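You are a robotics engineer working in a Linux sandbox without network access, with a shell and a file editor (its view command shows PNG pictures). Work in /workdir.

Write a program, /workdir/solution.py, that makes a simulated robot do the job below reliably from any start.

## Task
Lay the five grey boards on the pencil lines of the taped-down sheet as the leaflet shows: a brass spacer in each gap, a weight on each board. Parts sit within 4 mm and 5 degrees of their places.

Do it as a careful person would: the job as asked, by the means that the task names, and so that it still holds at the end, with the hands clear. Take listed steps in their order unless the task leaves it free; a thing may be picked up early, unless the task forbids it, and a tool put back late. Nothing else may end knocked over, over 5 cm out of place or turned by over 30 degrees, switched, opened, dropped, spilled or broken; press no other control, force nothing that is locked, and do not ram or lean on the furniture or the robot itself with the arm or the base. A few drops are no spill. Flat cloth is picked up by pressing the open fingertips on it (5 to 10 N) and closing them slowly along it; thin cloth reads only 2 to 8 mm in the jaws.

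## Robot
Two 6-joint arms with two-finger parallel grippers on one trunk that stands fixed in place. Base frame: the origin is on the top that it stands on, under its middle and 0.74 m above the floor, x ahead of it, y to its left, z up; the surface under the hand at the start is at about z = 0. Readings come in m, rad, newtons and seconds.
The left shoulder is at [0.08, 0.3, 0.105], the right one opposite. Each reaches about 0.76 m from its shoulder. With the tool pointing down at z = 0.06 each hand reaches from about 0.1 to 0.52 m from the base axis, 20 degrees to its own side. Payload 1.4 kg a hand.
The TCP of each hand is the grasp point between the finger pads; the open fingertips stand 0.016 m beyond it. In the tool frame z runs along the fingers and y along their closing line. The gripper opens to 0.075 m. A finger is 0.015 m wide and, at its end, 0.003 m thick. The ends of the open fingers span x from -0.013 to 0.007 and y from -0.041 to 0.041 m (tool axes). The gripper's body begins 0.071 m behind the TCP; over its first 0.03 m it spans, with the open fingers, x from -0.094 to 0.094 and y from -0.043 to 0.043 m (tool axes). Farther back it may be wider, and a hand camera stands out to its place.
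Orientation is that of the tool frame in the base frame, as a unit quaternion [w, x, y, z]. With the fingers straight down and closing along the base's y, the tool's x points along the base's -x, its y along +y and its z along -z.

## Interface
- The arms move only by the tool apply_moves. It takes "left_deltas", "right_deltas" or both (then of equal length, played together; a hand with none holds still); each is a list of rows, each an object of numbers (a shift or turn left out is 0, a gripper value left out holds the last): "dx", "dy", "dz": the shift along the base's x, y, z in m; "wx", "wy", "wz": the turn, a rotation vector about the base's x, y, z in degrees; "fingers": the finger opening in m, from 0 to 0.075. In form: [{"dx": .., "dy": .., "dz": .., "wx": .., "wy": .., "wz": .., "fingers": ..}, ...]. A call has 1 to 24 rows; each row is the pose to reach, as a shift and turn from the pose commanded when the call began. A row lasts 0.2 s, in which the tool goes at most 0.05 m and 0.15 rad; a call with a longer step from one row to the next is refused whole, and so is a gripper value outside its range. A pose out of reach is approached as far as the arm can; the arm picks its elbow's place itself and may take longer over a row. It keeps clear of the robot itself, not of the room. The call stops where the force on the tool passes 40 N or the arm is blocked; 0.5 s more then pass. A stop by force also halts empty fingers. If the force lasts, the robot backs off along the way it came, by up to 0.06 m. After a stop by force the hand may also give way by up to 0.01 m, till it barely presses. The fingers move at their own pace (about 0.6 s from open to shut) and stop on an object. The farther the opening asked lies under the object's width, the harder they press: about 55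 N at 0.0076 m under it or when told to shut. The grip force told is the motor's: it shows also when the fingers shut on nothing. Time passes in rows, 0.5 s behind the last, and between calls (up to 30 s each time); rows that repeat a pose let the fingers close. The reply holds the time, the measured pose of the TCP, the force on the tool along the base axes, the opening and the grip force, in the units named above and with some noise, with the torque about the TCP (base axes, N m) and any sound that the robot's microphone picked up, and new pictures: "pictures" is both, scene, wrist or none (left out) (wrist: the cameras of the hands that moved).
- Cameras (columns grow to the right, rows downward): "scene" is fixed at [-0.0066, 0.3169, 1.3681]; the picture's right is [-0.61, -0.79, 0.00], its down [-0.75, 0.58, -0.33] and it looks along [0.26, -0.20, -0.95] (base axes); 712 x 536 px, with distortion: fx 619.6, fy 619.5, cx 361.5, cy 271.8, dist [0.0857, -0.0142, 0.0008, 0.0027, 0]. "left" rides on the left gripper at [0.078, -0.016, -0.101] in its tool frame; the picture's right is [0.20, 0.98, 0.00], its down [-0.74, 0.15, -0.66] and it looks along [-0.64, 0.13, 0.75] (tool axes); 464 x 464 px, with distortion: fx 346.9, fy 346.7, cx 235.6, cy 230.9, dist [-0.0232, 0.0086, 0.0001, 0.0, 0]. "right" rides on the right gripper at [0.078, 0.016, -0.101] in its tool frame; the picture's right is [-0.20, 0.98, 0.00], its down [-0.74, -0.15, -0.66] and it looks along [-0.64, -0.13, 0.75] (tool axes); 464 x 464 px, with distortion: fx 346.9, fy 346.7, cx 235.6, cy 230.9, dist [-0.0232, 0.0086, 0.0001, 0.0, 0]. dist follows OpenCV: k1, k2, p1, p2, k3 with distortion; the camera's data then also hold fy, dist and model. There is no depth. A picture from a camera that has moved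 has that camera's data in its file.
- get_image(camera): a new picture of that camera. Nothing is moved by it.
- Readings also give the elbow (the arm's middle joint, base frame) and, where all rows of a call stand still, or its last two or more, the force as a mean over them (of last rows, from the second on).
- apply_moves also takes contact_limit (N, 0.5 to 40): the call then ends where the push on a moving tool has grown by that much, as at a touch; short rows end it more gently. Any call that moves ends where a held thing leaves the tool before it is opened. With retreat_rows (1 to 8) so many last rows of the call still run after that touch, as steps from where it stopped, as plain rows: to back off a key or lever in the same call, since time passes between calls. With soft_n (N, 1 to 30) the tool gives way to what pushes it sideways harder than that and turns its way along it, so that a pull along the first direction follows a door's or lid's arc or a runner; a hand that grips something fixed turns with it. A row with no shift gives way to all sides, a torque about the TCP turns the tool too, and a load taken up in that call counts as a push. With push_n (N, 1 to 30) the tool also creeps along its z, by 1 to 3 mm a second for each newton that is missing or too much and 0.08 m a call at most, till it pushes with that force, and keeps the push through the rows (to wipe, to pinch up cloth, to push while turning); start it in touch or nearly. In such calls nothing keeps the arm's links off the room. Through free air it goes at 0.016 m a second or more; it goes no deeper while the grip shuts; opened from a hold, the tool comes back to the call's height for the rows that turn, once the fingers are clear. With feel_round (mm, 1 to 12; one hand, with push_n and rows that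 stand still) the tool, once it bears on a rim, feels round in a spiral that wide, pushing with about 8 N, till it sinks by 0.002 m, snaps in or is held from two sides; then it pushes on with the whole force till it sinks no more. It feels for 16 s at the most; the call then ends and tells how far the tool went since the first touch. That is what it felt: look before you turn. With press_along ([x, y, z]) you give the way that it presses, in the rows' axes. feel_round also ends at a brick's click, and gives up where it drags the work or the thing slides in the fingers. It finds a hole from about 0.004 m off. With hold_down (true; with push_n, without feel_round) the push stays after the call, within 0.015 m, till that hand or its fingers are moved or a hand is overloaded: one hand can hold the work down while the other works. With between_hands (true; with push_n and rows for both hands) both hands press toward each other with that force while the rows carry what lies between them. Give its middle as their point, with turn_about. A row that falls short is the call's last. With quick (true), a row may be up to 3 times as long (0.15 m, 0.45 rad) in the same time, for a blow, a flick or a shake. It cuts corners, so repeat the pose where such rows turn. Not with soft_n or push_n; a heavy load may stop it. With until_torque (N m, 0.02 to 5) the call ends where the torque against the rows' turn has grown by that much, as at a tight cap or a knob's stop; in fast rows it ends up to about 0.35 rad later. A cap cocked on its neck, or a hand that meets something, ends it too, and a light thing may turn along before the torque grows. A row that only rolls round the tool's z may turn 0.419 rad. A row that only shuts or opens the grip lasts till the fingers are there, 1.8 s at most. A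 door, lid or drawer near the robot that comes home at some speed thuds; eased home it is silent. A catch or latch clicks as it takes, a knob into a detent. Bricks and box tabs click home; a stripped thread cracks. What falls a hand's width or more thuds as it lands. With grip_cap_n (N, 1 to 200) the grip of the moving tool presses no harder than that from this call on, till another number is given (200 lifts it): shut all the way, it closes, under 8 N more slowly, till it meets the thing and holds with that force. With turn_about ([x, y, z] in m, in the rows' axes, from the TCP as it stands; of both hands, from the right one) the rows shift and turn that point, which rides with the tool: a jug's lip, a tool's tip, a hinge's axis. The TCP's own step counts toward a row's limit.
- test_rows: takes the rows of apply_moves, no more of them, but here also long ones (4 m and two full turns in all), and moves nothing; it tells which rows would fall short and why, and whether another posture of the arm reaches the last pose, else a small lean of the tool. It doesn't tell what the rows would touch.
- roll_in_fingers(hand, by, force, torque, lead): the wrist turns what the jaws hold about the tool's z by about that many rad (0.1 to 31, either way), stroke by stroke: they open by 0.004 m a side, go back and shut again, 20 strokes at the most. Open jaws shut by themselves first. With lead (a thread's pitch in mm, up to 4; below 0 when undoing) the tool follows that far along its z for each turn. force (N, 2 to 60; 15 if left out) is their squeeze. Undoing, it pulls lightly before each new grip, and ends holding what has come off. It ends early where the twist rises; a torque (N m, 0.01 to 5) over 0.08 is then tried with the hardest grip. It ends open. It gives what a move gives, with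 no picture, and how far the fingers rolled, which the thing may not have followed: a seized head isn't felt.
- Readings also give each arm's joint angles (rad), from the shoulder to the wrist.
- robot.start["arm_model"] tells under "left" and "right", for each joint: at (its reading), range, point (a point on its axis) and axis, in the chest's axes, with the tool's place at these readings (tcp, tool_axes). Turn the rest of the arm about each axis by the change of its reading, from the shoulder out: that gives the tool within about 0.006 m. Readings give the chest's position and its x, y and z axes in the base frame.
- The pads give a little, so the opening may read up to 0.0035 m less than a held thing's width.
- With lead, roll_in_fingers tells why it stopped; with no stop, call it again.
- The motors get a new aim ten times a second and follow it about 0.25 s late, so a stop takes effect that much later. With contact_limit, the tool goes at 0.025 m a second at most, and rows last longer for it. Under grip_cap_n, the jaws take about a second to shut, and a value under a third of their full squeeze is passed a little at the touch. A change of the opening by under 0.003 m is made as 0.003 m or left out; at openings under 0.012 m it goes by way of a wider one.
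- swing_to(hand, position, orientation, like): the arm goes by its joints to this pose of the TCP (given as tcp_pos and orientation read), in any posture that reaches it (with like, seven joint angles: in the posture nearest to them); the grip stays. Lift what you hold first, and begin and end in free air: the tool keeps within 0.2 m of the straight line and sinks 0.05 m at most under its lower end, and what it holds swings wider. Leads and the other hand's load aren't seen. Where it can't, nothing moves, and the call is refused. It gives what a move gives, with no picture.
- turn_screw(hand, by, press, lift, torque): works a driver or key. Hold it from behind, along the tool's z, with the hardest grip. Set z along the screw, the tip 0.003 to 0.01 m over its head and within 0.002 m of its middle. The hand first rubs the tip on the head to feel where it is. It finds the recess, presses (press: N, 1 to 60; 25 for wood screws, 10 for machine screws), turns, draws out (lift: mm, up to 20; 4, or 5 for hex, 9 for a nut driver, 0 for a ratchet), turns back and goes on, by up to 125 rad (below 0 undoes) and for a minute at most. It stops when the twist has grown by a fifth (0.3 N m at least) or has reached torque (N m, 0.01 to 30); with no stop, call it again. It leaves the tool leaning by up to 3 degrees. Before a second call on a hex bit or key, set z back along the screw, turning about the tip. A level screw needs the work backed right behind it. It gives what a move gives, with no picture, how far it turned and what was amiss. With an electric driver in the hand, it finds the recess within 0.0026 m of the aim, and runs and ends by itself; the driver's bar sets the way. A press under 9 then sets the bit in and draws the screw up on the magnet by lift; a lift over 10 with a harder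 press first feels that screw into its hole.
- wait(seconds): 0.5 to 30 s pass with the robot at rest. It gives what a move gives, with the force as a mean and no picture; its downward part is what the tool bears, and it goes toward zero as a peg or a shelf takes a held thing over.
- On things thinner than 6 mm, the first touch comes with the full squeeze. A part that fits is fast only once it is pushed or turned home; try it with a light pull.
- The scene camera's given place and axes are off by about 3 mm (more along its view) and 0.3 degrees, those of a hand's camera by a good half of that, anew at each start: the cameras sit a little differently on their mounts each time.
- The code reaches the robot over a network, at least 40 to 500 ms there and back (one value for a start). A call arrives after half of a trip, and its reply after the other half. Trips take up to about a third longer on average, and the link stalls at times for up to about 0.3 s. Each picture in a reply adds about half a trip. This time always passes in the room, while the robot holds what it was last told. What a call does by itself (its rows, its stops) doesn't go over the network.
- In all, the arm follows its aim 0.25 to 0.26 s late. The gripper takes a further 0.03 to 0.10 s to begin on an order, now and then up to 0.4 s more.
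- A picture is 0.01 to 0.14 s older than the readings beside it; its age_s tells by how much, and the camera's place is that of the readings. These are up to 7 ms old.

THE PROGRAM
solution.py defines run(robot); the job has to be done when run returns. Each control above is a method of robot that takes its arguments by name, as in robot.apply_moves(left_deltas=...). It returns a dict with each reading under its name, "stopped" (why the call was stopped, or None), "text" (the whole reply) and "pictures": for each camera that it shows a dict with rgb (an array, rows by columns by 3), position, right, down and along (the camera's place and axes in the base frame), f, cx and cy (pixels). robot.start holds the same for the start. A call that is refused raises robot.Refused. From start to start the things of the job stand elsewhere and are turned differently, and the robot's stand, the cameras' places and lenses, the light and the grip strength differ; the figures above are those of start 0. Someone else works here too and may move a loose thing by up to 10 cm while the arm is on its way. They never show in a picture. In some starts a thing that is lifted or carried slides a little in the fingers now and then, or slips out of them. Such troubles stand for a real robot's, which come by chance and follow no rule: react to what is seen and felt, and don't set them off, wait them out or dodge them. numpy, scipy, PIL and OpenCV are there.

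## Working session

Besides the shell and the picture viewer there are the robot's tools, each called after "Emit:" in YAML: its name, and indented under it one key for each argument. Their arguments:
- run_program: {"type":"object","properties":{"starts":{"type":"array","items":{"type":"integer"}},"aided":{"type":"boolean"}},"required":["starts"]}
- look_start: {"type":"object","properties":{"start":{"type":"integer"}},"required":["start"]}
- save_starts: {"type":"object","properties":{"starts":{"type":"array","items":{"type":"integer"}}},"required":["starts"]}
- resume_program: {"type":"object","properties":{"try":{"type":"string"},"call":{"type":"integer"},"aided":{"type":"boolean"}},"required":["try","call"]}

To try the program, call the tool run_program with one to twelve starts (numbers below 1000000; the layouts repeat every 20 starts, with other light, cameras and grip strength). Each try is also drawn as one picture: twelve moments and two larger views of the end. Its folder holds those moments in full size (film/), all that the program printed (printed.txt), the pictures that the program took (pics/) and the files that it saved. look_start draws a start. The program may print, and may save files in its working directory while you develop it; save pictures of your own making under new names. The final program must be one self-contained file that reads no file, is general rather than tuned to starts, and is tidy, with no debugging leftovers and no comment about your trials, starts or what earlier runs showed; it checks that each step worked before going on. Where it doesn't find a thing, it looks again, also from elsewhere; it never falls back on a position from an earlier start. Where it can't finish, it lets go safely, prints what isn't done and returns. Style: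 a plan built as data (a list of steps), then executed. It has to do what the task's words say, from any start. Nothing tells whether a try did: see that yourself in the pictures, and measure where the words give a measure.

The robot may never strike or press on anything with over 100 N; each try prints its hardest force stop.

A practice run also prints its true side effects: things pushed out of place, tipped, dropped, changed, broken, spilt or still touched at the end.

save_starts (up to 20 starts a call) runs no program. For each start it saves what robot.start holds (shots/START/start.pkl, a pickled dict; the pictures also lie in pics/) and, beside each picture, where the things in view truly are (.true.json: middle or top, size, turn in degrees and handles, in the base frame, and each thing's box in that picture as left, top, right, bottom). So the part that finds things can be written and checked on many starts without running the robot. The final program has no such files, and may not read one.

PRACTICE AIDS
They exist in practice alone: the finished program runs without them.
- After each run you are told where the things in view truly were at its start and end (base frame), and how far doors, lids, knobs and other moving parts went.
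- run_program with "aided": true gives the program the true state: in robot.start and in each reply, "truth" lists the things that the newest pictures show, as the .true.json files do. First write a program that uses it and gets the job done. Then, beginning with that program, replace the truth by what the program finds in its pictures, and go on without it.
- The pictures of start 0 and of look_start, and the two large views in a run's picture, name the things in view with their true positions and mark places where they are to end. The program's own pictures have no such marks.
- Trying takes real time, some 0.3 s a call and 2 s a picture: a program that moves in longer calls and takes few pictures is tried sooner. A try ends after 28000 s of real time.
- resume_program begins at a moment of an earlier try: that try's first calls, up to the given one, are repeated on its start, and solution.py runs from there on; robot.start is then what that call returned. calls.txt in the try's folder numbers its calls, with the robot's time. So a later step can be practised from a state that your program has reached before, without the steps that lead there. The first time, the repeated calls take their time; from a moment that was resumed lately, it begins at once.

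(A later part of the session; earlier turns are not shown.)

```bash
cd /workdir && cat src/p8_handle.py
```

```text
# ---------------------------------------------------------------- handling things

SQUEEZE = {LARGE_WEIGHT: 40, SMALL_WEIGHT: 30, SPACER: 30, FLOOR: 20, LONG_WALL: 10, SHORT_WALL: 10}
PRESS = 2 * MM  # the arm gives by about a millimetre for each newton
SHUT = 0.8 * MM  # fingers that read less than this hold nothing
RUN_UP, PAD_GIVE = 0.006, 0.4 * MM
SPACER_CREEP = 2 * MM  # slanting fingers shove a spacer ahead by this, times the slant's sine
HOLD_SPREAD = np.array([1.5 * DEG, 4 * DEG, 1 * DEG, 1.5 * MM, 0.5 * MM, 1.5 * MM])


def above_ground(room, tool, width, least):
    """The tool pose, raised as far as needed to keep the fingertips so high over the ground."""
    tips = fingertips(tool, width)
    return shift(0, 0, max((room.ground(tips) + least - tips[:, 2]).max(), 0)) @ tool


def standoff(arm, tool):
    """The pose from which the fingers come in: as far back along them as the arm can go."""
    tools = tool @ shift(np.outer(np.linspace(-APPROACH, -0.014, 5), Z))
    return tools[np.argmax(arm.solve(tools)[1] > 0.01)]


def come_in(room, arm, tool, opening, aim):
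    """Bring the open fingers in along a tool pose, and end with an aim at or below it."""
    travel(room, arm, arm.postures(standoff(arm, tool)), opening)
    arm.settle(tool @ shift(0, 0, -0.014), 2.5 * MM)
    arm.ease(line(arm.tool, aim, 0.003), shake=1.3, rest=4)
    if length(difference(tool, arm.tool)[3:]) > 0.007:
        raise Trouble(f"the {arm.name} fingers met something")


def into_gap(room, thing, tool, opening):
    """The tool pose, shifted sideways if a fingertip would else come down on another board."""
    offsets = np.linspace(-0.007, 0.007, 29)
    tools = tool @ shift(np.outer(offsets, Y))
    faces = np.outer([-1, 1], opening / 2 + FINGER[0, 1:3]).ravel()
    tips = carried(tools, grid(FINGER[0, 3:], faces, FINGER[0, :1]))
    away = [beside(board, tips).min(1) for board in room.things if board.flat or board is thing]
    return tools[(np.minimum(np.min(away, axis=0), 0.003) - 0.05 * np.abs(offsets)).argmax()]


def levelled(tool, opening):
    """The tool pose, rolled about its lower fingertip so that the upper one reaches deeper."""
    tips, roll = fingertips(tool, opening), np.clip(tool[2, 1], -0.12, 0.12)
    return turned(tool, tips[tips[:, 2].argmin()], about(unit(np.cross(Z, tool[:3, 1])), roll))


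def squared(held):
    """A pose in the tool frame, after the pads have turned and centred the thing between them."""
    axis = held[:3, np.abs(held[1, :3]).argmax()]
    normal = np.cross(axis, Y) * np.sign(axis[1])
    held = pose(about(unit(normal), np.arcsin(length(normal)))) @ held
    return shift(0, -held[1, 3], 0) @ held


def pick(room, move):
    """Take hold of a thing and lift it; tells False if, seen closely, it needs another grip."""
    arm, thing, grip = move.arm, move.thing, move.grip
    grasp = inverse(thing.pose) @ move.tool
    drift = locate(room, arm, thing, close_ups(room, arm, thing, move.tool))
    tool = thing.pose @ grasp
    if access(room, arm, tool[None], grip.opening, thing)[0] == np.inf:
        return False
    if thing.kind in WALLS:
        tool = levelled(into_gap(room, thing, tool, grip.opening), grip.opening)
    tool, thing.measured = drift @ tool, False
    try:
        come_in(room, arm, above_ground(room, tool, grip.opening, 0), grip.opening,
                above_ground(room, tool, grip.opening, -PRESS))
        held = inverse(arm.tool) @ drift @ thing.pose
        arm.grip(0, grip_cap_n=SQUEEZE[thing.kind])
        if not max(0.5 * grip.width - 0.004, SHUT) < arm.width < 1.4 * grip.width + 0.004:
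            raise Trouble(f"the fingers did not get hold of the {thing.kind.name}")
    except Trouble:
        room.snags = np.vstack([room.snags, tool[:3, 3]])
        raise
    arm.holding, arm.held, thing.fallen = thing, squared(held), False
    arm.ease(line(arm.tool, shift(0, 0, LIFT) @ arm.tool, 0.004), shake=1.0, rest=0)
    return True


def check_hold(room, arm, chance):
    """Measure how the thing sits in the fingers, for it may slide; gives the look's drift."""
    view, drift = sight(room, arm)
    kind, view = arm.holding.kind, unblocked(room, [view], arm.holding)[0]
    views = [view.but(camera=arm.mount(), doubt=0.05 * MM)]
    held, borne = fit(Thing(kind, arm.held), views, HOLD_SPREAD, 0.005, 0 * X)
    for _ in range(20 * (borne < 0.5)):
        slid = nudged(np.eye(4), chance.normal(0, 3 * HOLD_SPREAD) * [0, 1, 0, 1, 0, 1]) @ arm.held
        other, better = fit(Thing(kind, slid), views, HOLD_SPREAD, 0.008, 0 * X)
        if better > max(borne + 0.1, 0.55):
            held, borne = other, better
    if borne > 0.35:
        arm.held, arm.holding.pose = held, arm.tool @ held
    return drift


def release_pose(room, arm, goal, exact):
    """The best tool pose in which to let go of the held thing."""
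    thing = arm.holding
    frames, extra = set_downs(thing.kind, goal, exact)
    tools = frames[:, None] @ thing.kind.symmetries @ inverse(arm.held)
    costs = access(room, arm, tools, release_opening(thing.kind, arm.width), thing) + extra[:, None]
    nearness = 1 / (1 + 20 * length(goal[:3, 3] - thing.middle))
    costs += 2 * nearness * length(difference(tools, arm.tool)[..., :3])
    if costs.min() == np.inf:
        raise Trouble(f"the {thing.kind.name} cannot be set down as it is held")
    return tools[np.unravel_index(costs.argmin(), costs.shape)]


def put(room, arm, goal, exact, chance):
    """Set the held thing down and withdraw."""
    thing, drift = arm.holding, np.eye(4)
    travel(room, arm, raised(arm, arm.postures(release_pose(room, arm, goal, exact)), 0.035))
    if thing.kind is not FLOOR:
        drift = check_hold(room, arm, chance)
    tool = release_pose(room, arm, goal, exact)
    if length(difference(tool, arm.tool)[:3]) > 15 * DEG:
        travel(room, arm, raised(arm, arm.postures(tool), 0.035))
    arm.settle(shift(0, 0, 0.009) @ drift @ above_ground(room, tool, arm.width, 0))
    if thing.kind is not FLOOR:
        drift = check_hold(room, arm, chance)
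        tool = release_pose(room, arm, goal, exact)
    creep = SPACER_CREEP * (thing.kind is SPACER) * tool[:3, 2] * [1, 1, 0]
    tool = drift @ above_ground(room, shift(-1.5 * MM * Z - creep) @ tool, arm.width, 0.5 * MM)
    over = shift(0, 0, arm.tool[2, 3] - tool[2, 3]) @ tool
    arm.ease([over, over, *line(over, tool, 0.0015)], shake=1.3, rest=5)
    let_go(room, arm)
    thing.pose = goal if exact or thing.kind.stuff == "card" else inverse(drift) @ thing.pose


def let_go(room, arm):
    thing, arm.holding = arm.holding, None
    arm.relax()
    if thing.kind is FLOOR and abs(arm.tool[2, 1]) > 0.5:
        slip_out(room, arm)
    else:
        arm.grip(release_opening(thing.kind, arm.width + 0.001))
        arm.glide(standoff(arm, arm.tool), 0.006)


def slip_out(room, arm):
    """Lower the floor board's near edge on the lower finger, and draw that out from under it."""
    tool = arm.tool
    arm.glide(above_ground(room, tool, WIDEST, 2 * MM), fingers=WIDEST)
    arm.grip(WIDEST)
    tips = fingertips(tool, WIDEST)
    tip, ahead = tips[tips[:, 2].argmin()], unit(tool[:3, 2] * [1, 1, 0])
    pitched = turned(tool, tip, about(np.cross(Z, ahead), np.array([20, 14, 8, 0]) * DEG))
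    pitched = pitched[np.argmax(arm.solve(shift(0, 0, 0.02) @ pitched)[1] > 0.03)]
    pitched = above_ground(room, shift(0, 0, -0.02) @ pitched, WIDEST, 2 * MM)
    arm.glide(pitched)
    arm.glide(shift(-0.03 * ahead) @ pitched, 0.008)
    arm.glide(shift(-0.035 * ahead + 0.025 * Z) @ pitched)


def still_held(arm):
    """Whether the fingers, left to shut until they rest, still stop on something."""
    before = np.inf
    while SHUT < arm.width < before - 0.5 * MM:
        before = arm.width
        arm.grip(0)
    return arm.width > SHUT


def put_down_anywhere(room, arm):
    """Lower the held thing until it touches whatever is under it, and let go."""
    lowest = np.vstack(arm.holding.hulls())[:, 2].min()
    with suppress(Trouble):
        arm.glide(shift(0, 0, room.ground(arm.tool[:3, 3]) - lowest) @ arm.tool, contact_limit=15)
    let_go(room, arm)


def nearest_like(thing, goal):
    """Of the poses that look the same as the thing's, the one nearest to a goal."""
    frames = thing.pose @ thing.kind.symmetries
    return frames[length(difference(frames, goal)[:, :3]).argmin()]


def best_push(room, arms, thing, goal, whim):
    """The arm, grip, edge and end pose of a push that helps a flat board to a goal, or None.

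    A board that has little way to go but is askew is pushed past its goal, to be pushed back.
    """
    off = difference(inverse(goal) @ nearest_like(thing, goal), np.eye(4)) * [0, 0, 1, 1, 1, 0]
    thing.pose, yaw = goal @ nudged(np.eye(4), off), np.clip(-off[2], -0.4, 0.4)
    edges, pushes = np.array([X, Y, -X, -Y]), []
    beyond = edges @ about(Z, -off[2]) @ off[3:]
    ways = np.maximum(beyond, (0.2 * abs(yaw) + beyond) / 2)
    for outward, way in zip(edges, ways):
        if way < min(0.5 * ways.max() + 0.4 * MM, ways.max()):
            continue
        end = thing.pose @ pose(about(Z, yaw), -way * outward)
        grips = pushing_grips(thing.kind, outward)
        ends = np.array([thing.pose @ shift(RUN_UP * outward), end])
        tools = ends[:, None] @ [grip.tool for grip in grips]
        tips = fingertips(shift(0, 0, 1.5 * MM) @ tools[0], grips[0].opening)
        blocked = room.clearance(tips, thing).min(-1) < 0.5 * MM
        for arm in arms:
            costs = access(room, arm, tools, grips[0].opening, thing).sum(0) + whim(arm, grips)
            costs += np.where(blocked, np.inf, [grip.cost for grip in grips])
            costs -= 40 * np.sqrt(way / MM)
            pushes.append((costs.min(), arm, grips[costs.argmin()], outward, end))
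    cost, *how = min(pushes, key=lambda entry: entry[0])
    return how if cost < np.inf else None


def push(room, arm, thing, grip, outward, end):
    """Push a flat board by one edge with both fingertips."""
    drift = locate(room, arm, thing, close_ups(room, arm, thing, thing.pose @ grip.tool))
    start, thing.measured = drift @ thing.pose @ shift(RUN_UP * outward) @ grip.tool, False
    come_in(room, arm, start, grip.opening, shift(0, 0, -PRESS) @ start)
    ahead = -end[:3, :3] @ outward
    target = drift @ shift(PAD_GIVE * ahead) @ end @ grip.tool
    last, aim = shift(0, 0, -PRESS) @ start, shift(-MM * ahead - PRESS * Z) @ target
    for _ in range(6):
        arm.ease(line(last, aim, 0.002), shake=1.0, rest=4)
        rest = difference(target, arm.tool) * [0, 0, 1, 1, 1, 0]
        if rest[3:] @ ahead < 0.4 * MM:
            break
        last, aim = aim, nudged(aim, 0.8 * rest)
    arm.glide(shift(-0.004 * ahead + 0.003 * Z) @ arm.tool, 0.003)
    arm.glide(standoff(arm, arm.tool), 0.006)
    thing.pose = end
```

```bash
cd /workdir && cat src/p6_look.py
```

```text
# ---------------------------------------------------------------- looking

GAZE_ANGLE = 21 * DEG
GAZE = about(Y, -GAZE_ANGLE) @ Z  # from the camera past the fingertips, in tool axes
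SIGHTINGS = 10


def gazes(arm, targets, distances, bearings, slants, twists=(0,)):
    """Reachable postures that show points from these distances, bearings, slants and twists.

    The bearing is reckoned from the way out of the arm's foot, the slant from straight down.
    """
    choices = grid(range(len(targets)), distances, bearings, slants, twists)
    index, distance, bearing, slant, twist = choices.T
    target = np.asarray(targets)[index.astype(int)]
    out = target - arm.foot[:3, 3]
    hand = (about(Z, np.arctan2(out[:, 1], out[:, 0]) + bearing * DEG)
            @ about(Y, GAZE_ANGLE - slant * DEG) @ DOWN @ about(GAZE, twist * DEG))
    place = target - distance[:, None] * (hand @ GAZE) - hand @ arm.mount()[:3, 3]
    joints, room = arm.solve(pose(hand, place))
    return joints[room > 0.08]


def calibrate(room, arm):
    """Learn an arm's errors from the pencil lines, seen from postures far apart."""
    joints = gazes(arm, [room.sheet[:3, 3]], (0.25, 0.3, 0.36, 0.42), range(-60, 61, 20),
                   range(25, 61, 8), range(-90, 91, 30))
    risks = room.risk(arm, joints, WIDEST, margin=0.08)
    joints = joints[risks < risks.min() + 2]
    novelty, views = 3 - 0.1 * length(joints - joints.mean(0)), []
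    chance = np.random.default_rng(0)
    for _ in range(4 * SIGHTINGS):
        goal = joints[novelty.argmax()]
        novelty = np.minimum(novelty, length((joints - goal) * [1.5, 1, 1, 1, 1, 0.6]))
        try:
            travel(room, arm, goal)
        except NoWay:
            continue
        view = hand_view(arm)
        draws = chance.multivariate_normal(arm.errors.ravel(), arm.doubt,
                                           6 if len(arm.sightings) > 3 else 40)
        guesses = [view.camera @ inverse(arm.camera_at(arm.joints, 0, errors.reshape(-1, 6)))
                   @ room.sheet for errors in draws]
        seen = fit_lines(view, [room.sheet] + guesses)
        if seen is not None:
            views.append(view.but(camera=room.sheet @ inverse(seen) @ view.camera))
            arm.calibrate(views[-1].camera)
        if len(arm.sightings) >= SIGHTINGS and views:
            arm.white, arm.sight = paper_white(views, room.sheet), view.but(camera=np.eye(4))
            return
    raise Trouble(f"the {arm.name} hand could not make out the pencil lines")


def park(room, arm):
    if length(arm.joints - rest_posture(arm)) > 0.1:
        travel(room, arm, rest_posture(arm), WIDEST)


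def survey(room, arm, spots, needs, distances, chance):
    """Views that show spots from several sides, as often as each needs; `needs` is used up."""
    targets = chance.choice(len(spots), 90, p=needs / needs.sum())
    targets = spots[targets] + chance.normal(0, 0.015, (90, 3)) * [1, 1, 0]
    bearings = (-45, -20, 5, 30) + chance.uniform(0, 15, 4)
    joints = gazes(arm, targets, distances, bearings, (18, 32, 46, 58))
    cameras = arm.tool_at(joints) @ arm.mount()
    rays = spots + 0.02 * Z - cameras[:, None, :3, 3]
    sight = arm.sight.shows(rays @ cameras[:, :3, :3])
    rays, away = unit(rays), length(rays)
    worth = sight * np.minimum(distances[-1] / away, 1) ** 2 * np.clip(-1.5 * rays[..., 2], 0, 1)
    views = []
    for _ in range(9 * bool(len(joints))):
        gains = np.minimum(worth, needs).sum(1)
        best = np.argsort(-gains)[:60]
        gains = gains[best] / (1 + room.risk(arm, joints[best], WIDEST, margin=0.04) / 3)
        if gains.max() < 2:
            break
        chosen = best[gains.argmax()]
        try:
            travel(room, arm, joints[chosen], WIDEST)
        except NoWay:
            worth[length(joints - joints[chosen]) < 0.3] = 0
            continue
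        views.append(hand_view(arm, room.mat))
        carve(room, views[-1])
        needs -= np.minimum(worth[chosen], needs)
        worth *= np.minimum(length(rays - rays[chosen]) / 0.35, 1) ** (worth[chosen] > 0)
    return views


def look_round(room, arms, spots, needs, distances, chance):
    """Survey spots, each with the nearer arm, and take stock of what is there."""
    away = np.array([length(spots - arm.foot[:3, 3]) + 0.08 * arm.side for arm in arms])
    views = []
    for index, arm in enumerate(arms):
        own = needs * (away.argmin(0) == index)
        for _ in range(3):
            if own.sum() > 0.15 * min(needs.sum(), 50):
                park(room, arms[1 - index])
                views += survey(room, arm, spots, own, distances, chance)
    take_stock(room, views, spots[needs > 0])


def search(room, arms, kinds, thoroughness, chance):
    """Look for things of some kinds.

    With growing thoroughness: where the scene camera shows their like (0), also where it does
    not show the table (1), or all over (2).
    """
    for arm in arms:
        park(room, arm)
    scene = scene_view(arms, room.white)
    carve(room, scene)
    scene = scene.past(room.things)
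    spots = carried(room.sheet, grid(np.arange(TABLE_NEAR + 0.02, TABLE_FAR - 0.01, 0.03),
                                     np.arange(TABLE_LEFT - 0.04, -0.75, -0.03), [-SHEET_HEIGHT]))
    away = np.min([length(spots - arm.foot[:3, 3]) for arm in arms], axis=0)
    spots = spots[(away > 0.08) & (away < 0.72) & (spots[:, 0] > -0.08) & (spots[:, 1] > -0.62)]
    patches = spots[:, None] + grid(*[np.linspace(-0.018, 0.018, 7)] * 2, [0.02])
    stuffs = np.any([scene.stuff[kind.stuff] for kind in kinds], axis=0)
    likely = scene.shows(patches, stuffs).mean(1) > 0.08
    hidden = scene.shows(patches, scene.stuff["table"]).mean(1) < 0.7
    needs = np.where(likely, 1.8, 0.8 * np.maximum(thoroughness + hidden - 1, 0))
    if needs.any():
        look_round(room, arms, spots, needs, (0.26, 0.33), chance)


def sight(room, arm):
    """A view from the hand, and the pose that takes true places to those the arm reckons with.

    Over the sheet, the pencil lines and the laid boards tell where the camera truly is.
    """
    view = hand_view(arm, room.mat)
    paper = view.shadow([carried(room.sheet, rectangle(PAPER, PAPER))], 3)
    paper &= ~view.shadow([thing.hulls()[0] for thing in room.things if thing.flat], -3)
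    view.stuff["brass"] |= view.glare & ~paper
    if not room.ground(arm.tool[:3, 3]) and not view.shows(room.sheet[:3, 3]):
        return view.but(doubt=0.7 * MM), np.eye(4)
    bare = view.past(room.things)
    boards = [(thing, *unblocked(room, [view], thing))
              for thing in room.things if thing.laid and thing.flat]

    def measure(sheet, radius):
        pixels = max(view.pixels_for(radius, arm.tool[:3, 3]), 2.0)
        parts = [line_misses(bare, sheet, round(pixels))]
        for board, own in boards:
            frame = sheet @ inverse(room.sheet) @ board.pose
            parts.append(outline_misses(own, board.kind, frame, round(pixels), sheet[:3, 3])[:3])
        slopes, misses, found = (np.concatenate(column) for column in zip(*parts))
        return slopes, misses, trusted(misses, found, pixels)

    radii = np.array([3.5, 3, 2, 1.5, 0, 0, 0]) * MM
    sheet = refine(room.sheet, measure, [0.3 * DEG] * 3 + [1.5 * MM] * 3, radii)[0]
    drift = sheet @ inverse(room.sheet)
    return view.but(camera=inverse(drift) @ view.camera, doubt=0.25 * MM), drift


def two_sides(arm, thing, joints, costs, apart):
    """Of postures with their costs, two that show a thing from different sides; the better last."""
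    cameras = arm.tool_at(joints) @ arm.mount()
    rays = unit(thing.middle - cameras[:, :3, 3])
    shown = arm.sight.shows(carried(inverse(cameras), balls_on(thing.hulls())[:, :3])).mean(1)
    facing = np.abs(rays @ thing.pose[:3, 2]) if thing.kind.stuff == "card" else 1
    costs = costs + 15 * (1 - shown) + 40 * np.maximum(0.45 - facing, 0)
    best = costs[0].argmin()
    other = (costs[-1] + 40 * np.maximum(apart - length(rays - rays[best]), 0)).argmin()
    return costs[0, best], joints[[other, best]]


def close_ups(room, arm, thing, tool):
    """Two postures that show a thing; the second is so near a tool pose that it errs alike."""
    back, tilt, swing = grid((0.03, 0.055, 0.08, 0.11), np.arange(-24, 37, 12) * DEG,
                             np.arange(-24, 25, 12) * DEG).T
    out = unit((thing.middle - arm.foot[:3, 3]) * [1, 1, 0])
    rotations = turn(np.outer(tilt, np.cross(out, Z)) + np.outer(swing, out))
    joints, slack = arm.solve(turned(tool @ shift(np.outer(-back, Z)), tool[:3, 3], rotations))
    costs = room.risk(arm, joints, WIDEST) + TOUCH * (slack < 0.04) + 6 * np.hypot(tilt, swing)
    return two_sides(arm, thing, joints, costs + np.outer([50, 10], back), 0.3)[1]


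def overlooks(room, arm, thing, lean):
    """A cost and two postures that show a thing steeply; `lean` biases the way they look."""
    joints = gazes(arm, [thing.middle], (0.19, 0.23), range(-60, 61, 20), range(8, 60, 10),
                   (-30, 0, 30))
    if not len(joints):
        return np.inf, joints
    rays = unit(thing.middle - (arm.tool_at(joints) @ arm.mount())[:, :3, 3])
    sight_lines = thing.middle - rays[:, None] * [[0.03], [0.045], [0.06]]
    hidden = room.clearance(sight_lines, thing).min(1) < 0.005
    costs = (room.risk(arm, joints, WIDEST) + 5 * hidden + 20 * (1 + rays @ (Z + lean))
             + length(joints - arm.joints))
    return two_sides(arm, thing, joints, costs[None], 0.5)


def locate(room, arm, thing, postures, reach=0.015, height=0.004):
    """Measure a thing closely from some postures; gives the drift of the last look.

    A thing that is not there is struck from the room.
    """
    views, thing.laid = [], False
    for joints in postures:
        travel(room, arm, joints, WIDEST)
        view, drift = sight(room, arm)
        views.append(view)
    views[-1].doubt = 0.1 * MM
    frame, borne = fit(thing, unblocked(room, views, thing), rest_spread(thing, height), reach)
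    if borne < 0.5:
        room.things.remove(thing)
        raise Trouble(f"the {thing.kind.name} is not where it was thought to be")
    thing.pose, thing.measured = frame, True
    return drift
```

```bash
cd /workdir && sed -n 1,250p src/p5_things.py
```

```text
# ---------------------------------------------------------------- the things

@dataclass(eq=False)
class Kind:
    """A sort of thing: its shape, and the poses in which it may rest over a spot of the table."""
    name: str
    solids: list
    mass: float
    rests: list
    symmetries: np.ndarray

    @property
    def stuff(self):
        return self.solids[0].stuff

    @cached_property
    def core(self):
        """Points well inside the parts that are made of the thing's main stuff."""
        shares = grid(*[np.linspace(-0.4, 0.4, n) for n in (4, 3, 2)])
        return np.vstack([
            shares * solid.size * ([0.75, 0.75, 1] if solid.round else 1) + solid.corners.mean(0)
            for solid in self.solids if solid.stuff == self.stuff])


@dataclass(eq=False)
class Thing:
    """`measured`: seen closely since it was last touched; `laid`: and found to lie well.

    A wall that has `fallen` may lean on anything or lie on other boards.
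    """
    kind: Kind
    pose: np.ndarray
    fallen: bool = False
    laid: bool = False
    measured: bool = False

    @property
    def middle(self):
        return carried(self.pose, self.kind.core.mean(0))

    @property
    def flat(self):
        return self.kind.stuff == "card" and abs(self.pose[2, 2]) > 0.95 and not self.fallen

    def hulls(self, frame=np.eye(4)):
        return [carried(frame @ self.pose, solid.corners) for solid in self.kind.solids]


def resting(solids, rotation, height=0.0):
    """The pose in which a turned shape stands over the origin."""
    corners = np.vstack([solid.corners for solid in solids]) @ rotation.T
    middle = solids[0].corners.mean(0) @ rotation.T
    return pose(rotation, [-middle[0], -middle[1], height - corners[:, 2].min()])


def board_kind(name, x, y, rests):
    solids = [Solid((x, y, BOARD), -BOARD / 2, stuff="card")]
    return Kind(name, solids, 0.02, [resting(solids, *rest) for rest in rests],
                pose(turn(np.pi * np.array([0 * X, X, Y, Z]))))


def weight_kind(name, diameter, mass):
    solids = [Solid((diameter, diameter, 0.0256), 0, True, "iron", 0.7 * MM),
              Solid((0.0177, 0.0177, 0.0089), 0.0346, True, "brass", 0.5 * MM),
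              Solid((0.01, 0.01, 0.009), 0.0256, True)]
    return Kind(name, solids, mass, [resting(solids, about(X, tilt * DEG)) for tilt in (0, 90)],
                pose(about(Z, np.arange(0, 360, 10) * DEG)))


def spacer_kind():
    solids = [Solid((0.0257, 0.0113, 0.0187), 0.004, stuff="brass", bevel=1.2 * MM),
              Solid((0.07, 0.0218, 0.0023), 0.002, stuff="brass", bevel=0.8 * MM),
              Solid((0.07, 0.0054, 0.002), 0, stuff="brass")]
    leans = [0 * X, 0.5 * X, 0.3 * Y, 105 * DEG * X]
    return Kind("spacer", solids, 0.08, [resting(solids, turn(lean)) for lean in leans],
                pose(about(Z, np.array([0, np.pi]))))


FLAT, HOLDER_HEIGHT = np.eye(3), 0.025
FLOOR = board_kind("floor board", *FLOOR_SIZE, [(about(X, 90 * DEG), 0.006), (FLAT, 0)])
LONG_WALL = board_kind("long wall", FLOOR_SIZE[0], WALL_HEIGHT, [(FLAT, 0.02), (FLAT, 0)])
SHORT_WALL = board_kind("short wall", FLOOR_SIZE[1], WALL_HEIGHT, [(FLAT, 0.02), (FLAT, 0)])
LARGE_WEIGHT = weight_kind("large weight", 0.0515, 0.43)
SMALL_WEIGHT = weight_kind("small weight", 0.0294, 0.16)
SPACER = spacer_kind()
WALLS = [LONG_WALL, SHORT_WALL]
WALL_LEANS = [(0 * X, height) for height in (BOARD, 0.012, 0.023)]
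WALL_LEANS += [(lean * DEG, 0) for lean in (7 * Y, 15 * Y, 25 * Y, 25 * X, 50 * X, 72 * X)]
NUMBERS = {FLOOR: 1, LONG_WALL: 2, SHORT_WALL: 2, LARGE_WEIGHT: 1, SMALL_WEIGHT: 4, SPACER: 4}
FAMILIES = [[LARGE_WEIGHT, SMALL_WEIGHT], [SPACER], WALLS, [FLOOR]]


def by_face(kind, frame):
    """Whether a thing is known by one face alone: lying boards are, as their rims are dim."""
    return kind.stuff == "card" and abs(frame[2, 2]) > 0.3


def outline(view, kind, frame, spacing=5.0):
    """Points on a thing's outline in a view: for each stuff the points and outward normals."""
    rims, found = [], {}
    for solid in kind.solids:
        corners = solid.kernel
        if by_face(kind, frame):
            corners = corners[4:] if (view.place - frame[:3, 3]) @ frame[:3, 2] > 0 else corners[:4]
        corners = carried(frame, corners)
        pixels = view.project(corners)
        order = cv2.convexHull(pixels.astype(np.float32), returnPoints=False).ravel()
        order = np.r_[order, order[0]]
        sides = np.diff(pixels[order], axis=0)
        rims.append((solid, corners[order], pixels[order], unit(sides)[:, ::-1] * [1, -1],
                     np.r_[0, np.cumsum(length(sides))]))
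    lowest = HOLDER_HEIGHT if kind is FLOOR and not by_face(kind, frame) else -np.inf
    for solid, corners, pixels, normals, run in (rim for rim in rims if rim[0].stuff):
        stations = np.linspace(0, run[-1], int(np.clip(run[-1] / spacing, 16, 90)), endpoint=False)
        stations += stations[1] / 2
        normals = normals[np.clip(np.searchsorted(run, stations) - 1, 0, len(normals) - 1)]
        points = np.stack([np.interp(stations, run, column) for column in corners.T], -1)
        points += solid.bevel * normals @ view.camera[:3, :2].T
        spots, shown = view.project(points), points[:, 2] > lowest
        for other, _, rim, outward, _ in rims:
            if other is not solid and other.stuff != "iron":
                beyond = ((spots[:, None] - rim[:-1]) * outward).sum(-1).max(1)
                shown &= beyond > view.pixels_for(other.bevel, frame[:3, 3]) - 0.1
        found.setdefault(solid.stuff, []).append(np.c_[points, normals][shown])
    return {stuff: np.vstack(rows) for stuff, rows in found.items()}


def seek_edges(view, stuff, pixels, normals, reach, innermost):
    """How far out along the normals a stuff ends, whether it does, and where that can be seen."""
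    offsets = np.arange(-reach - 4, reach + 4.1, 0.5 if reach < 5 else 1.0)
    scan = pixels[:, None] + offsets[:, None] * normals[:, None]
    span, rows = round(3 / (offsets[1] - offsets[0])), np.arange(len(pixels))
    free = ndimage.minimum_filter1d(view.on(view.free, scan), span + 1, axis=1)
    inside = np.cumsum(view.on(view.stuff[stuff], scan), axis=1) / span
    fall = np.zeros(inside.shape)
    fall[:, span:-span] = 2 * inside[:, span:-span] - inside[:, :-2 * span] - inside[:, 2 * span:]
    best = (fall * free - 0.4 * np.abs(offsets) / (reach + 4)).argmax(1)
    found, seen = (fall * free)[rows, best] > 0.45, free[:, len(offsets) // 2]
    if reach >= 5:
        return offsets[best] + 0.5, found, seen
    along = normals[:, None, ::-1] * [1, -1]
    colours = np.mean([sample(view.smooth, scan + k * along) for k in (-1.2, 0, 1.2)], axis=0)
    change = length(ndimage.gaussian_filter1d(colours, 1.2, axis=1, order=1, mode="nearest"))
    change *= np.abs(offsets - offsets[best, None]) < (5 if innermost else 3)
    if innermost:
        crest = (change >= ndimage.maximum_filter1d(change, 3, axis=1)) & (change > 0.013)
        best, found = crest.argmax(1), found & crest.any(1)
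    else:
        best = change.argmax(1)
    best = np.clip(best, 1, len(offsets) - 2)
    before, top, after = (change[rows, best + k] for k in (-1, 0, 1))
    fine = np.clip(0.5 * (after - before) / (2 * top - before - after + 1e-9), -1, 1)
    return offsets[best] + 0.5 * fine, found, seen


def outline_misses(view, kind, frame, reach, pivot):
    """For a thing's outline in a view: slopes, misses in pixels, found and seen."""
    parts = []
    for stuff, rows in outline(view, kind, frame).items():
        points, normals = rows[:, :3], rows[:, 3:]
        edges = seek_edges(view, stuff, view.project(points), normals, reach, by_face(kind, frame))
        parts.append((view.slopes(points, normals, pivot), *edges))
    return [np.concatenate(column) for column in zip(*parts)]


def trusted(misses, found, reach):
    """Weights for misses that were sought so many pixels far; large ones count little."""
    scale = max(0.4 * reach, 0.8)
    return found / (1 + (misses / scale) ** 2) ** 2 / scale ** 2 / 2


def fit(thing, views, spread, reach=0.012, pivot=None):
    """Where a thing's outline fits views best, and the share of it that they bear out.

    It is sought up to `reach` away, and each view may be shifted by about its doubt.
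    """
    start = shift(thing.pose[:3, 3] if pivot is None else pivot)
    body = inverse(start) @ thing.pose

    def misses_in(frame, radius, offsets):
        for view, offset in zip(views, np.reshape(offsets, (-1, 3))):
            pixels, moved = max(view.pixels_for(radius, frame[:3, 3]), 2.0), shift(offset) @ frame
            misses = outline_misses(view, thing.kind, moved @ body, round(pixels), moved[:3, 3])
            yield pixels, *misses

    def measure(frame, radius, *offsets):
        parts = []
        for own, result in zip(np.eye(len(views)), misses_in(frame, radius, offsets)):
            pixels, slopes, misses, found, _ = result
            parts.append((np.hstack([slopes, np.kron(own, slopes[:, 3:])]), misses,
                          trusted(misses, found, pixels)))
        return [np.concatenate(column) for column in zip(*parts)]

    radii = [reach * share for share in (1, 1, 0.7, 0.5, 0.3, 0.2, 0.1)] + [0, 0]
    doubts = np.repeat([view.doubt for view in views], 3)
    frame, offsets = refine(start, measure, np.r_[spread, doubts], radii)
    borne, in_sight = 0, 0.1
    for view, (_, _, misses, found, seen) in zip(views, misses_in(frame, 0, offsets)):
        scale = 0.9 + view.pixels_for(0.5 * MM, frame[:3, 3])
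        borne += (found * seen * np.exp(-(misses / scale) ** 2 / 2)).mean()
        in_sight += seen.mean()
    return frame @ body, borne / in_sight


def rest_spread(thing, height=0.004):
    """How far a thing that was roughly found may be turned and shifted."""
    tilt = 0.3 if thing.kind is SPACER or thing.fallen else 0.03
    return np.array([tilt, tilt, 0.3, 0.02, 0.02, 0.008 if thing.fallen else height])


def unblocked(room, views, thing):
    """The views without what covers a thing, or would merge with it from behind."""
    def hinders(view, other):
        if other.flat or thing.flat:
            return not other.flat
        nearer = length(other.middle - view.place) < length(thing.middle - view.place)
        return nearer or other.kind.stuff in [solid.stuff for solid in thing.kind.solids]

    others = [other for other in room.things if other is not thing]
    return [view.past([other for other in others if hinders(view, other)]) for view in views]


def best_views(room, views, thing, count=3):
    """The nearest views that show most of a thing."""
    core = carried(thing.pose, thing.kind.core)
    views = unblocked(room, [view for view in views if view.shows(core).mean() > 0.4], thing)
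    views.sort(key=lambda view: -view.shows(core).mean() / length(view.place - thing.middle))
    return [view for view in views[:count] if view.shows(core).mean() > 0.4]


def covered(views, kind, points):
    """The share of some points on which a view shows a kind's stuff, summed over views."""
    return sum(view.shows(points, view.stuff[kind.stuff]).mean(-1) for view in views)


def lacking(kind, things):
    return sum(thing.kind is kind for thing in things) < NUMBERS[kind]


def likest(family, frame, views, others):
    """The thing of a family that fits best about a pose, and how well.

    In doubt it is of a kind that the other things lack, and else a wall is short.
    """
    tries = []
    for kind in family:
        thing = Thing(kind, frame)
        thing.pose, borne = fit(thing, views, rest_spread(thing))
        favour = 0.15 * lacking(kind, others) - 0.05 * (kind is LONG_WALL)
        tries.append((borne + favour, thing, borne))
```

```bash
cd /workdir && cat src/p7_plan.py
```

```text
# ---------------------------------------------------------------- choosing how to move a thing

APPROACH, LIFT, RELAY_COST = 0.028, 0.022, 12
TIP_HALF_WIDTH = 7.2 * MM


@dataclass(eq=False)
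class Grip:
    """A tool pose in a thing's frame, the width between the pads and the opening to come with."""
    tool: np.ndarray
    width: float
    opening: float
    cost: float


def from_above(point, lowest, yaw, pitch):
    """A tool pose aimed at a point, with the fingertips reaching down to a given height."""
    rotation = about(Z, yaw * DEG) @ about(Y, -pitch * DEG) @ DOWN
    tips = grid(FINGER[0, 3:], [0], FINGER[0, :1]) @ rotation[2]
    ahead = rotation[:, 2]
    return pose(rotation, point + ahead * (lowest - point[2] - tips.min()) / ahead[2])


def side_grips(kind, point, width, lowest, yaw=90, cost=6):
    """Grips for a thing that lies on its side; at a yaw of 0 they close along its height."""
    rest = kind.rests[-1]
    return [Grip(inverse(rest) @ from_above(carried(rest, point), lowest, way, pitch), width,
                 min(width + 0.022, WIDEST), cost + (pitch / 25) ** 2)
            for way in (yaw, yaw + 180) for pitch in range(-45, 46, 15)]


def weight_grips(kind):
    by_knob = [Grip(from_above(0.04 * Z, 0.03, 0, pitch), 0.018, 0.04, (pitch / 25) ** 2)
               for pitch in (-45, -30, -15, 0, 10, 20, 30, 38, 45, 50, 55, 60)]
    diameter = kind.solids[0].size[0]
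    return (by_knob + side_grips(kind, 0.016 * Z, diameter, 0.006)
            + side_grips(kind, 0.022 * Z, 0.0435, diameter / 2 - 0.008, 0, 25))


def spacer_grips():
    ways = [(0, 0.012, 0.04, 0), (0, 0.012, 0.028, 3), (90, 0.026, 0.048, 6)]
    lowest = {pitch: np.interp(pitch, [35, 52], [0.008, 0.013])
              for pitch in (-40, -28, -18, -9, 0, 9, 18, 28, 36, 43, 48, 52)}
    square = [Grip(from_above(0.018 * Z, low, yaw, pitch), width, opening, cost + (pitch / 25) ** 2)
              for yaw, width, opening, cost in ways for pitch, low in lowest.items()]
    askew = [Grip(from_above(0.018 * Z, lowest[pitch], yaw, pitch), 0.02, 0.048,
                  20 + 20 * abs(np.sin(2 * yaw * DEG)))
             for yaw in (-75, -60, -45, -30, -15, 15, 30, 45, 60, 75) for pitch in (43, 48, 52)]
    rolled = [Grip(turned(from_above(0.018 * Z, 0.008, 0, pitch), 0.014 * Z, about(X, roll * DEG)),
                   0.012, 0.04, 25) for roll in (-20, 20) for pitch in (-30, -15, 0, 15, 30)]
    by_handle = side_grips(SPACER, 0.0175 * Z, 0.026, 0.002)
    by_plate = [grip for end in (-X, X)
                for grip in side_grips(SPACER, 0.028 * end + 0.003 * Z, 0.004, 0.007, 0, 25)]
    return square + askew + rolled + by_handle + by_plate


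def edge_grips(kind):
    """Grips across a wall; those that are off its middle or rolled are for cramped places."""
    end = kind.solids[0].size[0] / 2 - 0.012
    ways = [(0, 0), (-0.005, 0), (0.005, 0), (0, -14), (0, 14)]
    return [Grip(turned(from_above(along * X + aside * Y, -0.005, 0, pitch),
                        np.sign(roll) * WALL_HEIGHT / 2 * Y, about(X, roll * DEG)),
                 WALL_HEIGHT, 0.066,
                 (pitch / 15) ** 2 + min((along / 0.015) ** 2, 7) + 12 * bool(aside or roll))
            for along in (-end, -0.03, -0.015, 0, 0.015, 0.03, end) for aside, roll in ways
            for pitch in range(-30, 41, 20 if aside or roll else 10)]


def face_grips():
    ways = grid(np.linspace(-0.048, 0.048, 5), range(-50, 51, 10), (-7, -4, 0, 4, 7))
    return [Grip(pose(about(Z, lean * DEG) @ about(X, (90 + askew) * DEG),
                      [along, FLOOR_SIZE[1] / 2 - 0.003, 0]),
                 BOARD, 0.04, (lean / 25) ** 2 + (along / 0.02) ** 2 + askew ** 2 / 4)
            for along, lean, askew in ways]


def pushing_grips(kind, outward):
    """Both fingertips on the ground, touching the edge of a flat board that faces some way.

    They stand nearly upright, for slanting fingers would ride up on the board.
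    """
    half, span = np.abs([outward, np.cross(outward, Z)]) @ kind.solids[0].size * [0.5, 1]
    opening, grips = min(span - 0.014, WIDEST), []
    for flip, pitch in ((0, 0), (0, 7), (0, 14), (0, 20), (180, 0), (180, 4)):
        tool = from_above(0 * X, -BOARD / 2, np.arctan2(outward[1], outward[0]) / DEG + flip, pitch)
        tip = carried(tool, FINGER[0, 0] * Z)
        grips.append(Grip(shift((half + TIP_HALF_WIDTH - tip @ outward) * outward) @ tool,
                          opening, opening, (pitch / 12) ** 2 + flip / 60))
    return grips


def fitting(kind, grips):
    """The grips in which the open hand is clear of the thing itself."""
    def away(grip):
        points = carried(grip.tool, hand_balls(1, grip.opening, np.arange(16, -66, -1))[:, :3])
        return min(solid.distance(points).min() for solid in kind.solids)

    return [grip for grip in grips if away(grip) > 0.002]


GRIPS = {kind: fitting(kind, grips) for kind, grips in [
    (LARGE_WEIGHT, weight_grips(LARGE_WEIGHT)), (SMALL_WEIGHT, weight_grips(SMALL_WEIGHT)),
    (LONG_WALL, edge_grips(LONG_WALL)), (SHORT_WALL, edge_grips(SHORT_WALL)),
    (SPACER, spacer_grips()), (FLOOR, face_grips())]}


def access(room, arm, tools, openings, thing):
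    """What it costs an arm to come in to tool poses and to rise from them."""
    tips = fingertips(tools, 0.05)
    lifts = np.clip((room.ground(tips) + 0.003 - tips[..., 2]).max(-1), 0, 0.006)
    if thing.kind.stuff == "card":
        lifts = np.where(room.ground(tools[..., :3, 3]), 0.008 * (tools[..., 2, 3] < 0.08), lifts)
    tools = shift(np.multiply.outer(lifts, Z)) @ tools
    inner, outer, upper = (arm.solve(frames) for frames in
                           (tools, tools @ shift(0, 0, -0.018), shift(0, 0, LIFT) @ tools))
    slack = np.min([inner[1], outer[1], upper[1]], axis=0)
    costs, openings = np.full(slack.shape, np.inf), np.broadcast_to(openings, slack.shape)
    for opening in np.unique(openings[slack > 0.015]):
        chosen = (slack > 0.015) & (openings == opening)
        risks = [room.risk(arm, joints[chosen], opening, ignore=thing)
                 for joints, _ in (inner, outer)]
        costs[chosen] = np.maximum(*risks) + 0.3 / slack[chosen]
    return np.where(costs < TOUCH, costs, np.inf)


def beside(board, points):
    """How far points are from a board, seen square to its face."""
    return board.kind.solids[0].distance(carried(inverse(board.pose), points) * [1, 1, 0])


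def snag_costs(room, thing, tools):
    """Costs for gripping where that has failed before, or where another wall would be caught."""
    snags = length(tools[..., None, :3, 3] - room.snags) / 0.025
    jaws = carried(tools, grid(FINGER[0, 3:], np.linspace(-0.033, 0.033, 5), FINGER[0, :1]))
    caught = [beside(wall, jaws).min(-1) < 0.004
              for wall in room.things if wall is not thing and {wall.kind, thing.kind} <= {*WALLS}]
    return 25 * np.exp(-snags ** 2).sum(-1) + 60 * sum(caught)


def grip_costs(room, arm, thing, frames, grips, letting_go=False):
    """For each pose of a thing and each grip, the least cost and the tool pose that has it."""
    frames = np.asarray(frames)[:, None] @ thing.kind.symmetries
    tools = frames[:, :, None] @ [grip.tool for grip in grips]
    if letting_go:
        openings = [release_opening(thing.kind, grip.width) for grip in grips]
        costs = access(room, arm, tools, openings, thing)
    else:
        costs = access(room, arm, tools, [g.opening for g in grips], thing)
        costs += [g.cost for g in grips] + snag_costs(room, thing, tools)
    best = costs.argmin(1)[:, None]
    return costs.min(1), np.take_along_axis(tools, best[..., None, None], 1)[:, 0]


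def release_opening(kind, width):
    return min(width + (0.005 if kind.stuff == "card" else 0.01), WIDEST)


def set_downs(kind, goal, exact=True):
    """Poses in which a thing may be let go so that it comes to lie at a goal, with their costs.

    The floor board is set on one edge, and so may a wall be; a parked spacer may rock upright.
    """
    if kind is FLOOR:
        rims = [goal[:3, :3] @ (way * [*FLOOR_SIZE, 0]) / 2 for way in (X, Y, -X, -Y)]
        tilts = [(rim, angle) for rim in rims for angle in (24, 30)]
    elif kind in WALLS:
        tilts = [(goal[:3, 1] * np.copysign(WALL_HEIGHT / 2, angle), abs(angle))
                 for angle in (0, -10, 10, -20, 20)]
    elif kind is SPACER and not exact and goal[2, 2] > 0.9:
        tilts = [(goal[:3, 1] * sign * 0.006, angle) for sign, angle in ((1, 0), (1, 25), (-1, 25))]
    else:
        return goal[None], np.zeros(1)
    frames = [turned(goal, goal[:3, 3] + rim, about(unit(np.cross(Z, rim)), angle * DEG))
              for rim, angle in tilts]
    cost = 2 if kind in WALLS else 0.25
    return np.array(frames), cost * np.array([angle for _, angle in tilts])


def drop_costs(room, arm, thing, goal, grips, exact=True):
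    frames, extra = set_downs(thing.kind, goal, exact)
    return (grip_costs(room, arm, thing, frames, grips, True)[0] + extra[:, None]).min(0)


def relay_spots(room, thing, lying):
    """Free places on the corners of the sheet, where a thing can be parked and taken anew."""
    yaws = range(0, 360, 45) if lying else range(0, 180, 30 if thing.kind is SPACER else 180)
    corners = shift(grid([-0.108, 0.108], [-0.105, 0.105], [0]))
    spots = corners[:, None] @ pose(about(Z, np.array(yaws) * DEG))
    others = [other.middle for other in room.things if other is not thing and not other.laid]
    return [spot @ thing.kind.rests[-lying] for spot in room.sheet @ spots.reshape(-1, 4, 4)
            if all(length(middle - spot[:3, 3]) > 0.075 for middle in others)]


@dataclass
class Move:
    """Which arm takes which thing how, and where it puts it; `final` unless it is only parked."""
    cost: float
    arm: Arm
    thing: Thing
    grip: Grip
    tool: np.ndarray
    goal: np.ndarray
    final: bool

    def __lt__(self, other):
        return self.cost < other.cost


def best_move(room, arms, things, goal, whim):
    """The easiest way to bring one of some like things to a goal, or nearer to it.

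    `whim(arm, grips)` gives further costs, so that what went wrong is not tried again and again.
    """
    model, moves = things[0], []
    grips = GRIPS[model.kind]
    picks = {(arm, thing): grip_costs(room, arm, thing, [thing.pose], grips)
             for arm in arms for thing in things}
    to_go = {arm: np.full(len(grips), np.inf) for arm in arms}

    def offer(target, further):
        for arm in arms:
            drops = drop_costs(room, arm, model, target, grips, target is goal) + further
            to_go[arm] = np.minimum(to_go[arm], drops)
            for thing in things:
                costs, tools = picks[arm, thing]
                total = costs[0] + drops + whim(arm, grips)
                if model.kind in WALLS:  # those at the front of the rack go first
                    total += 300 * length(thing.middle - goal[:3, 3])
                best = total.argmin()
                moves.append(Move(total[best], arm, thing, grips[best], tools[0, best],
                                  target, target is goal))

    offer(goal, 0)
    easiest_pick = min(costs.min() for costs, _ in picks.values())
    ideal = easiest_pick + min(costs.min() for costs in to_go.values())
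    for lying, bearable in ((0, ideal + RELAY_COST), (1, 80)):
        if model.kind.stuff != "card" and ideal < np.inf and min(moves).cost > bearable:
            spots = relay_spots(room, model, lying)
            onward = RELAY_COST + np.min([grip_costs(room, arm, model, spots, grips)[0] + to_go[arm]
                                          for arm in arms], axis=(0, 2))
            for index in np.argsort(onward):
                if easiest_pick + onward[index] + 1 < min(moves).cost:
                    offer(spots[index], onward[index])
    if min(moves).cost == np.inf:
        raise Trouble(f"no way was found to move a {model.kind.name}")
    return min(moves)
```

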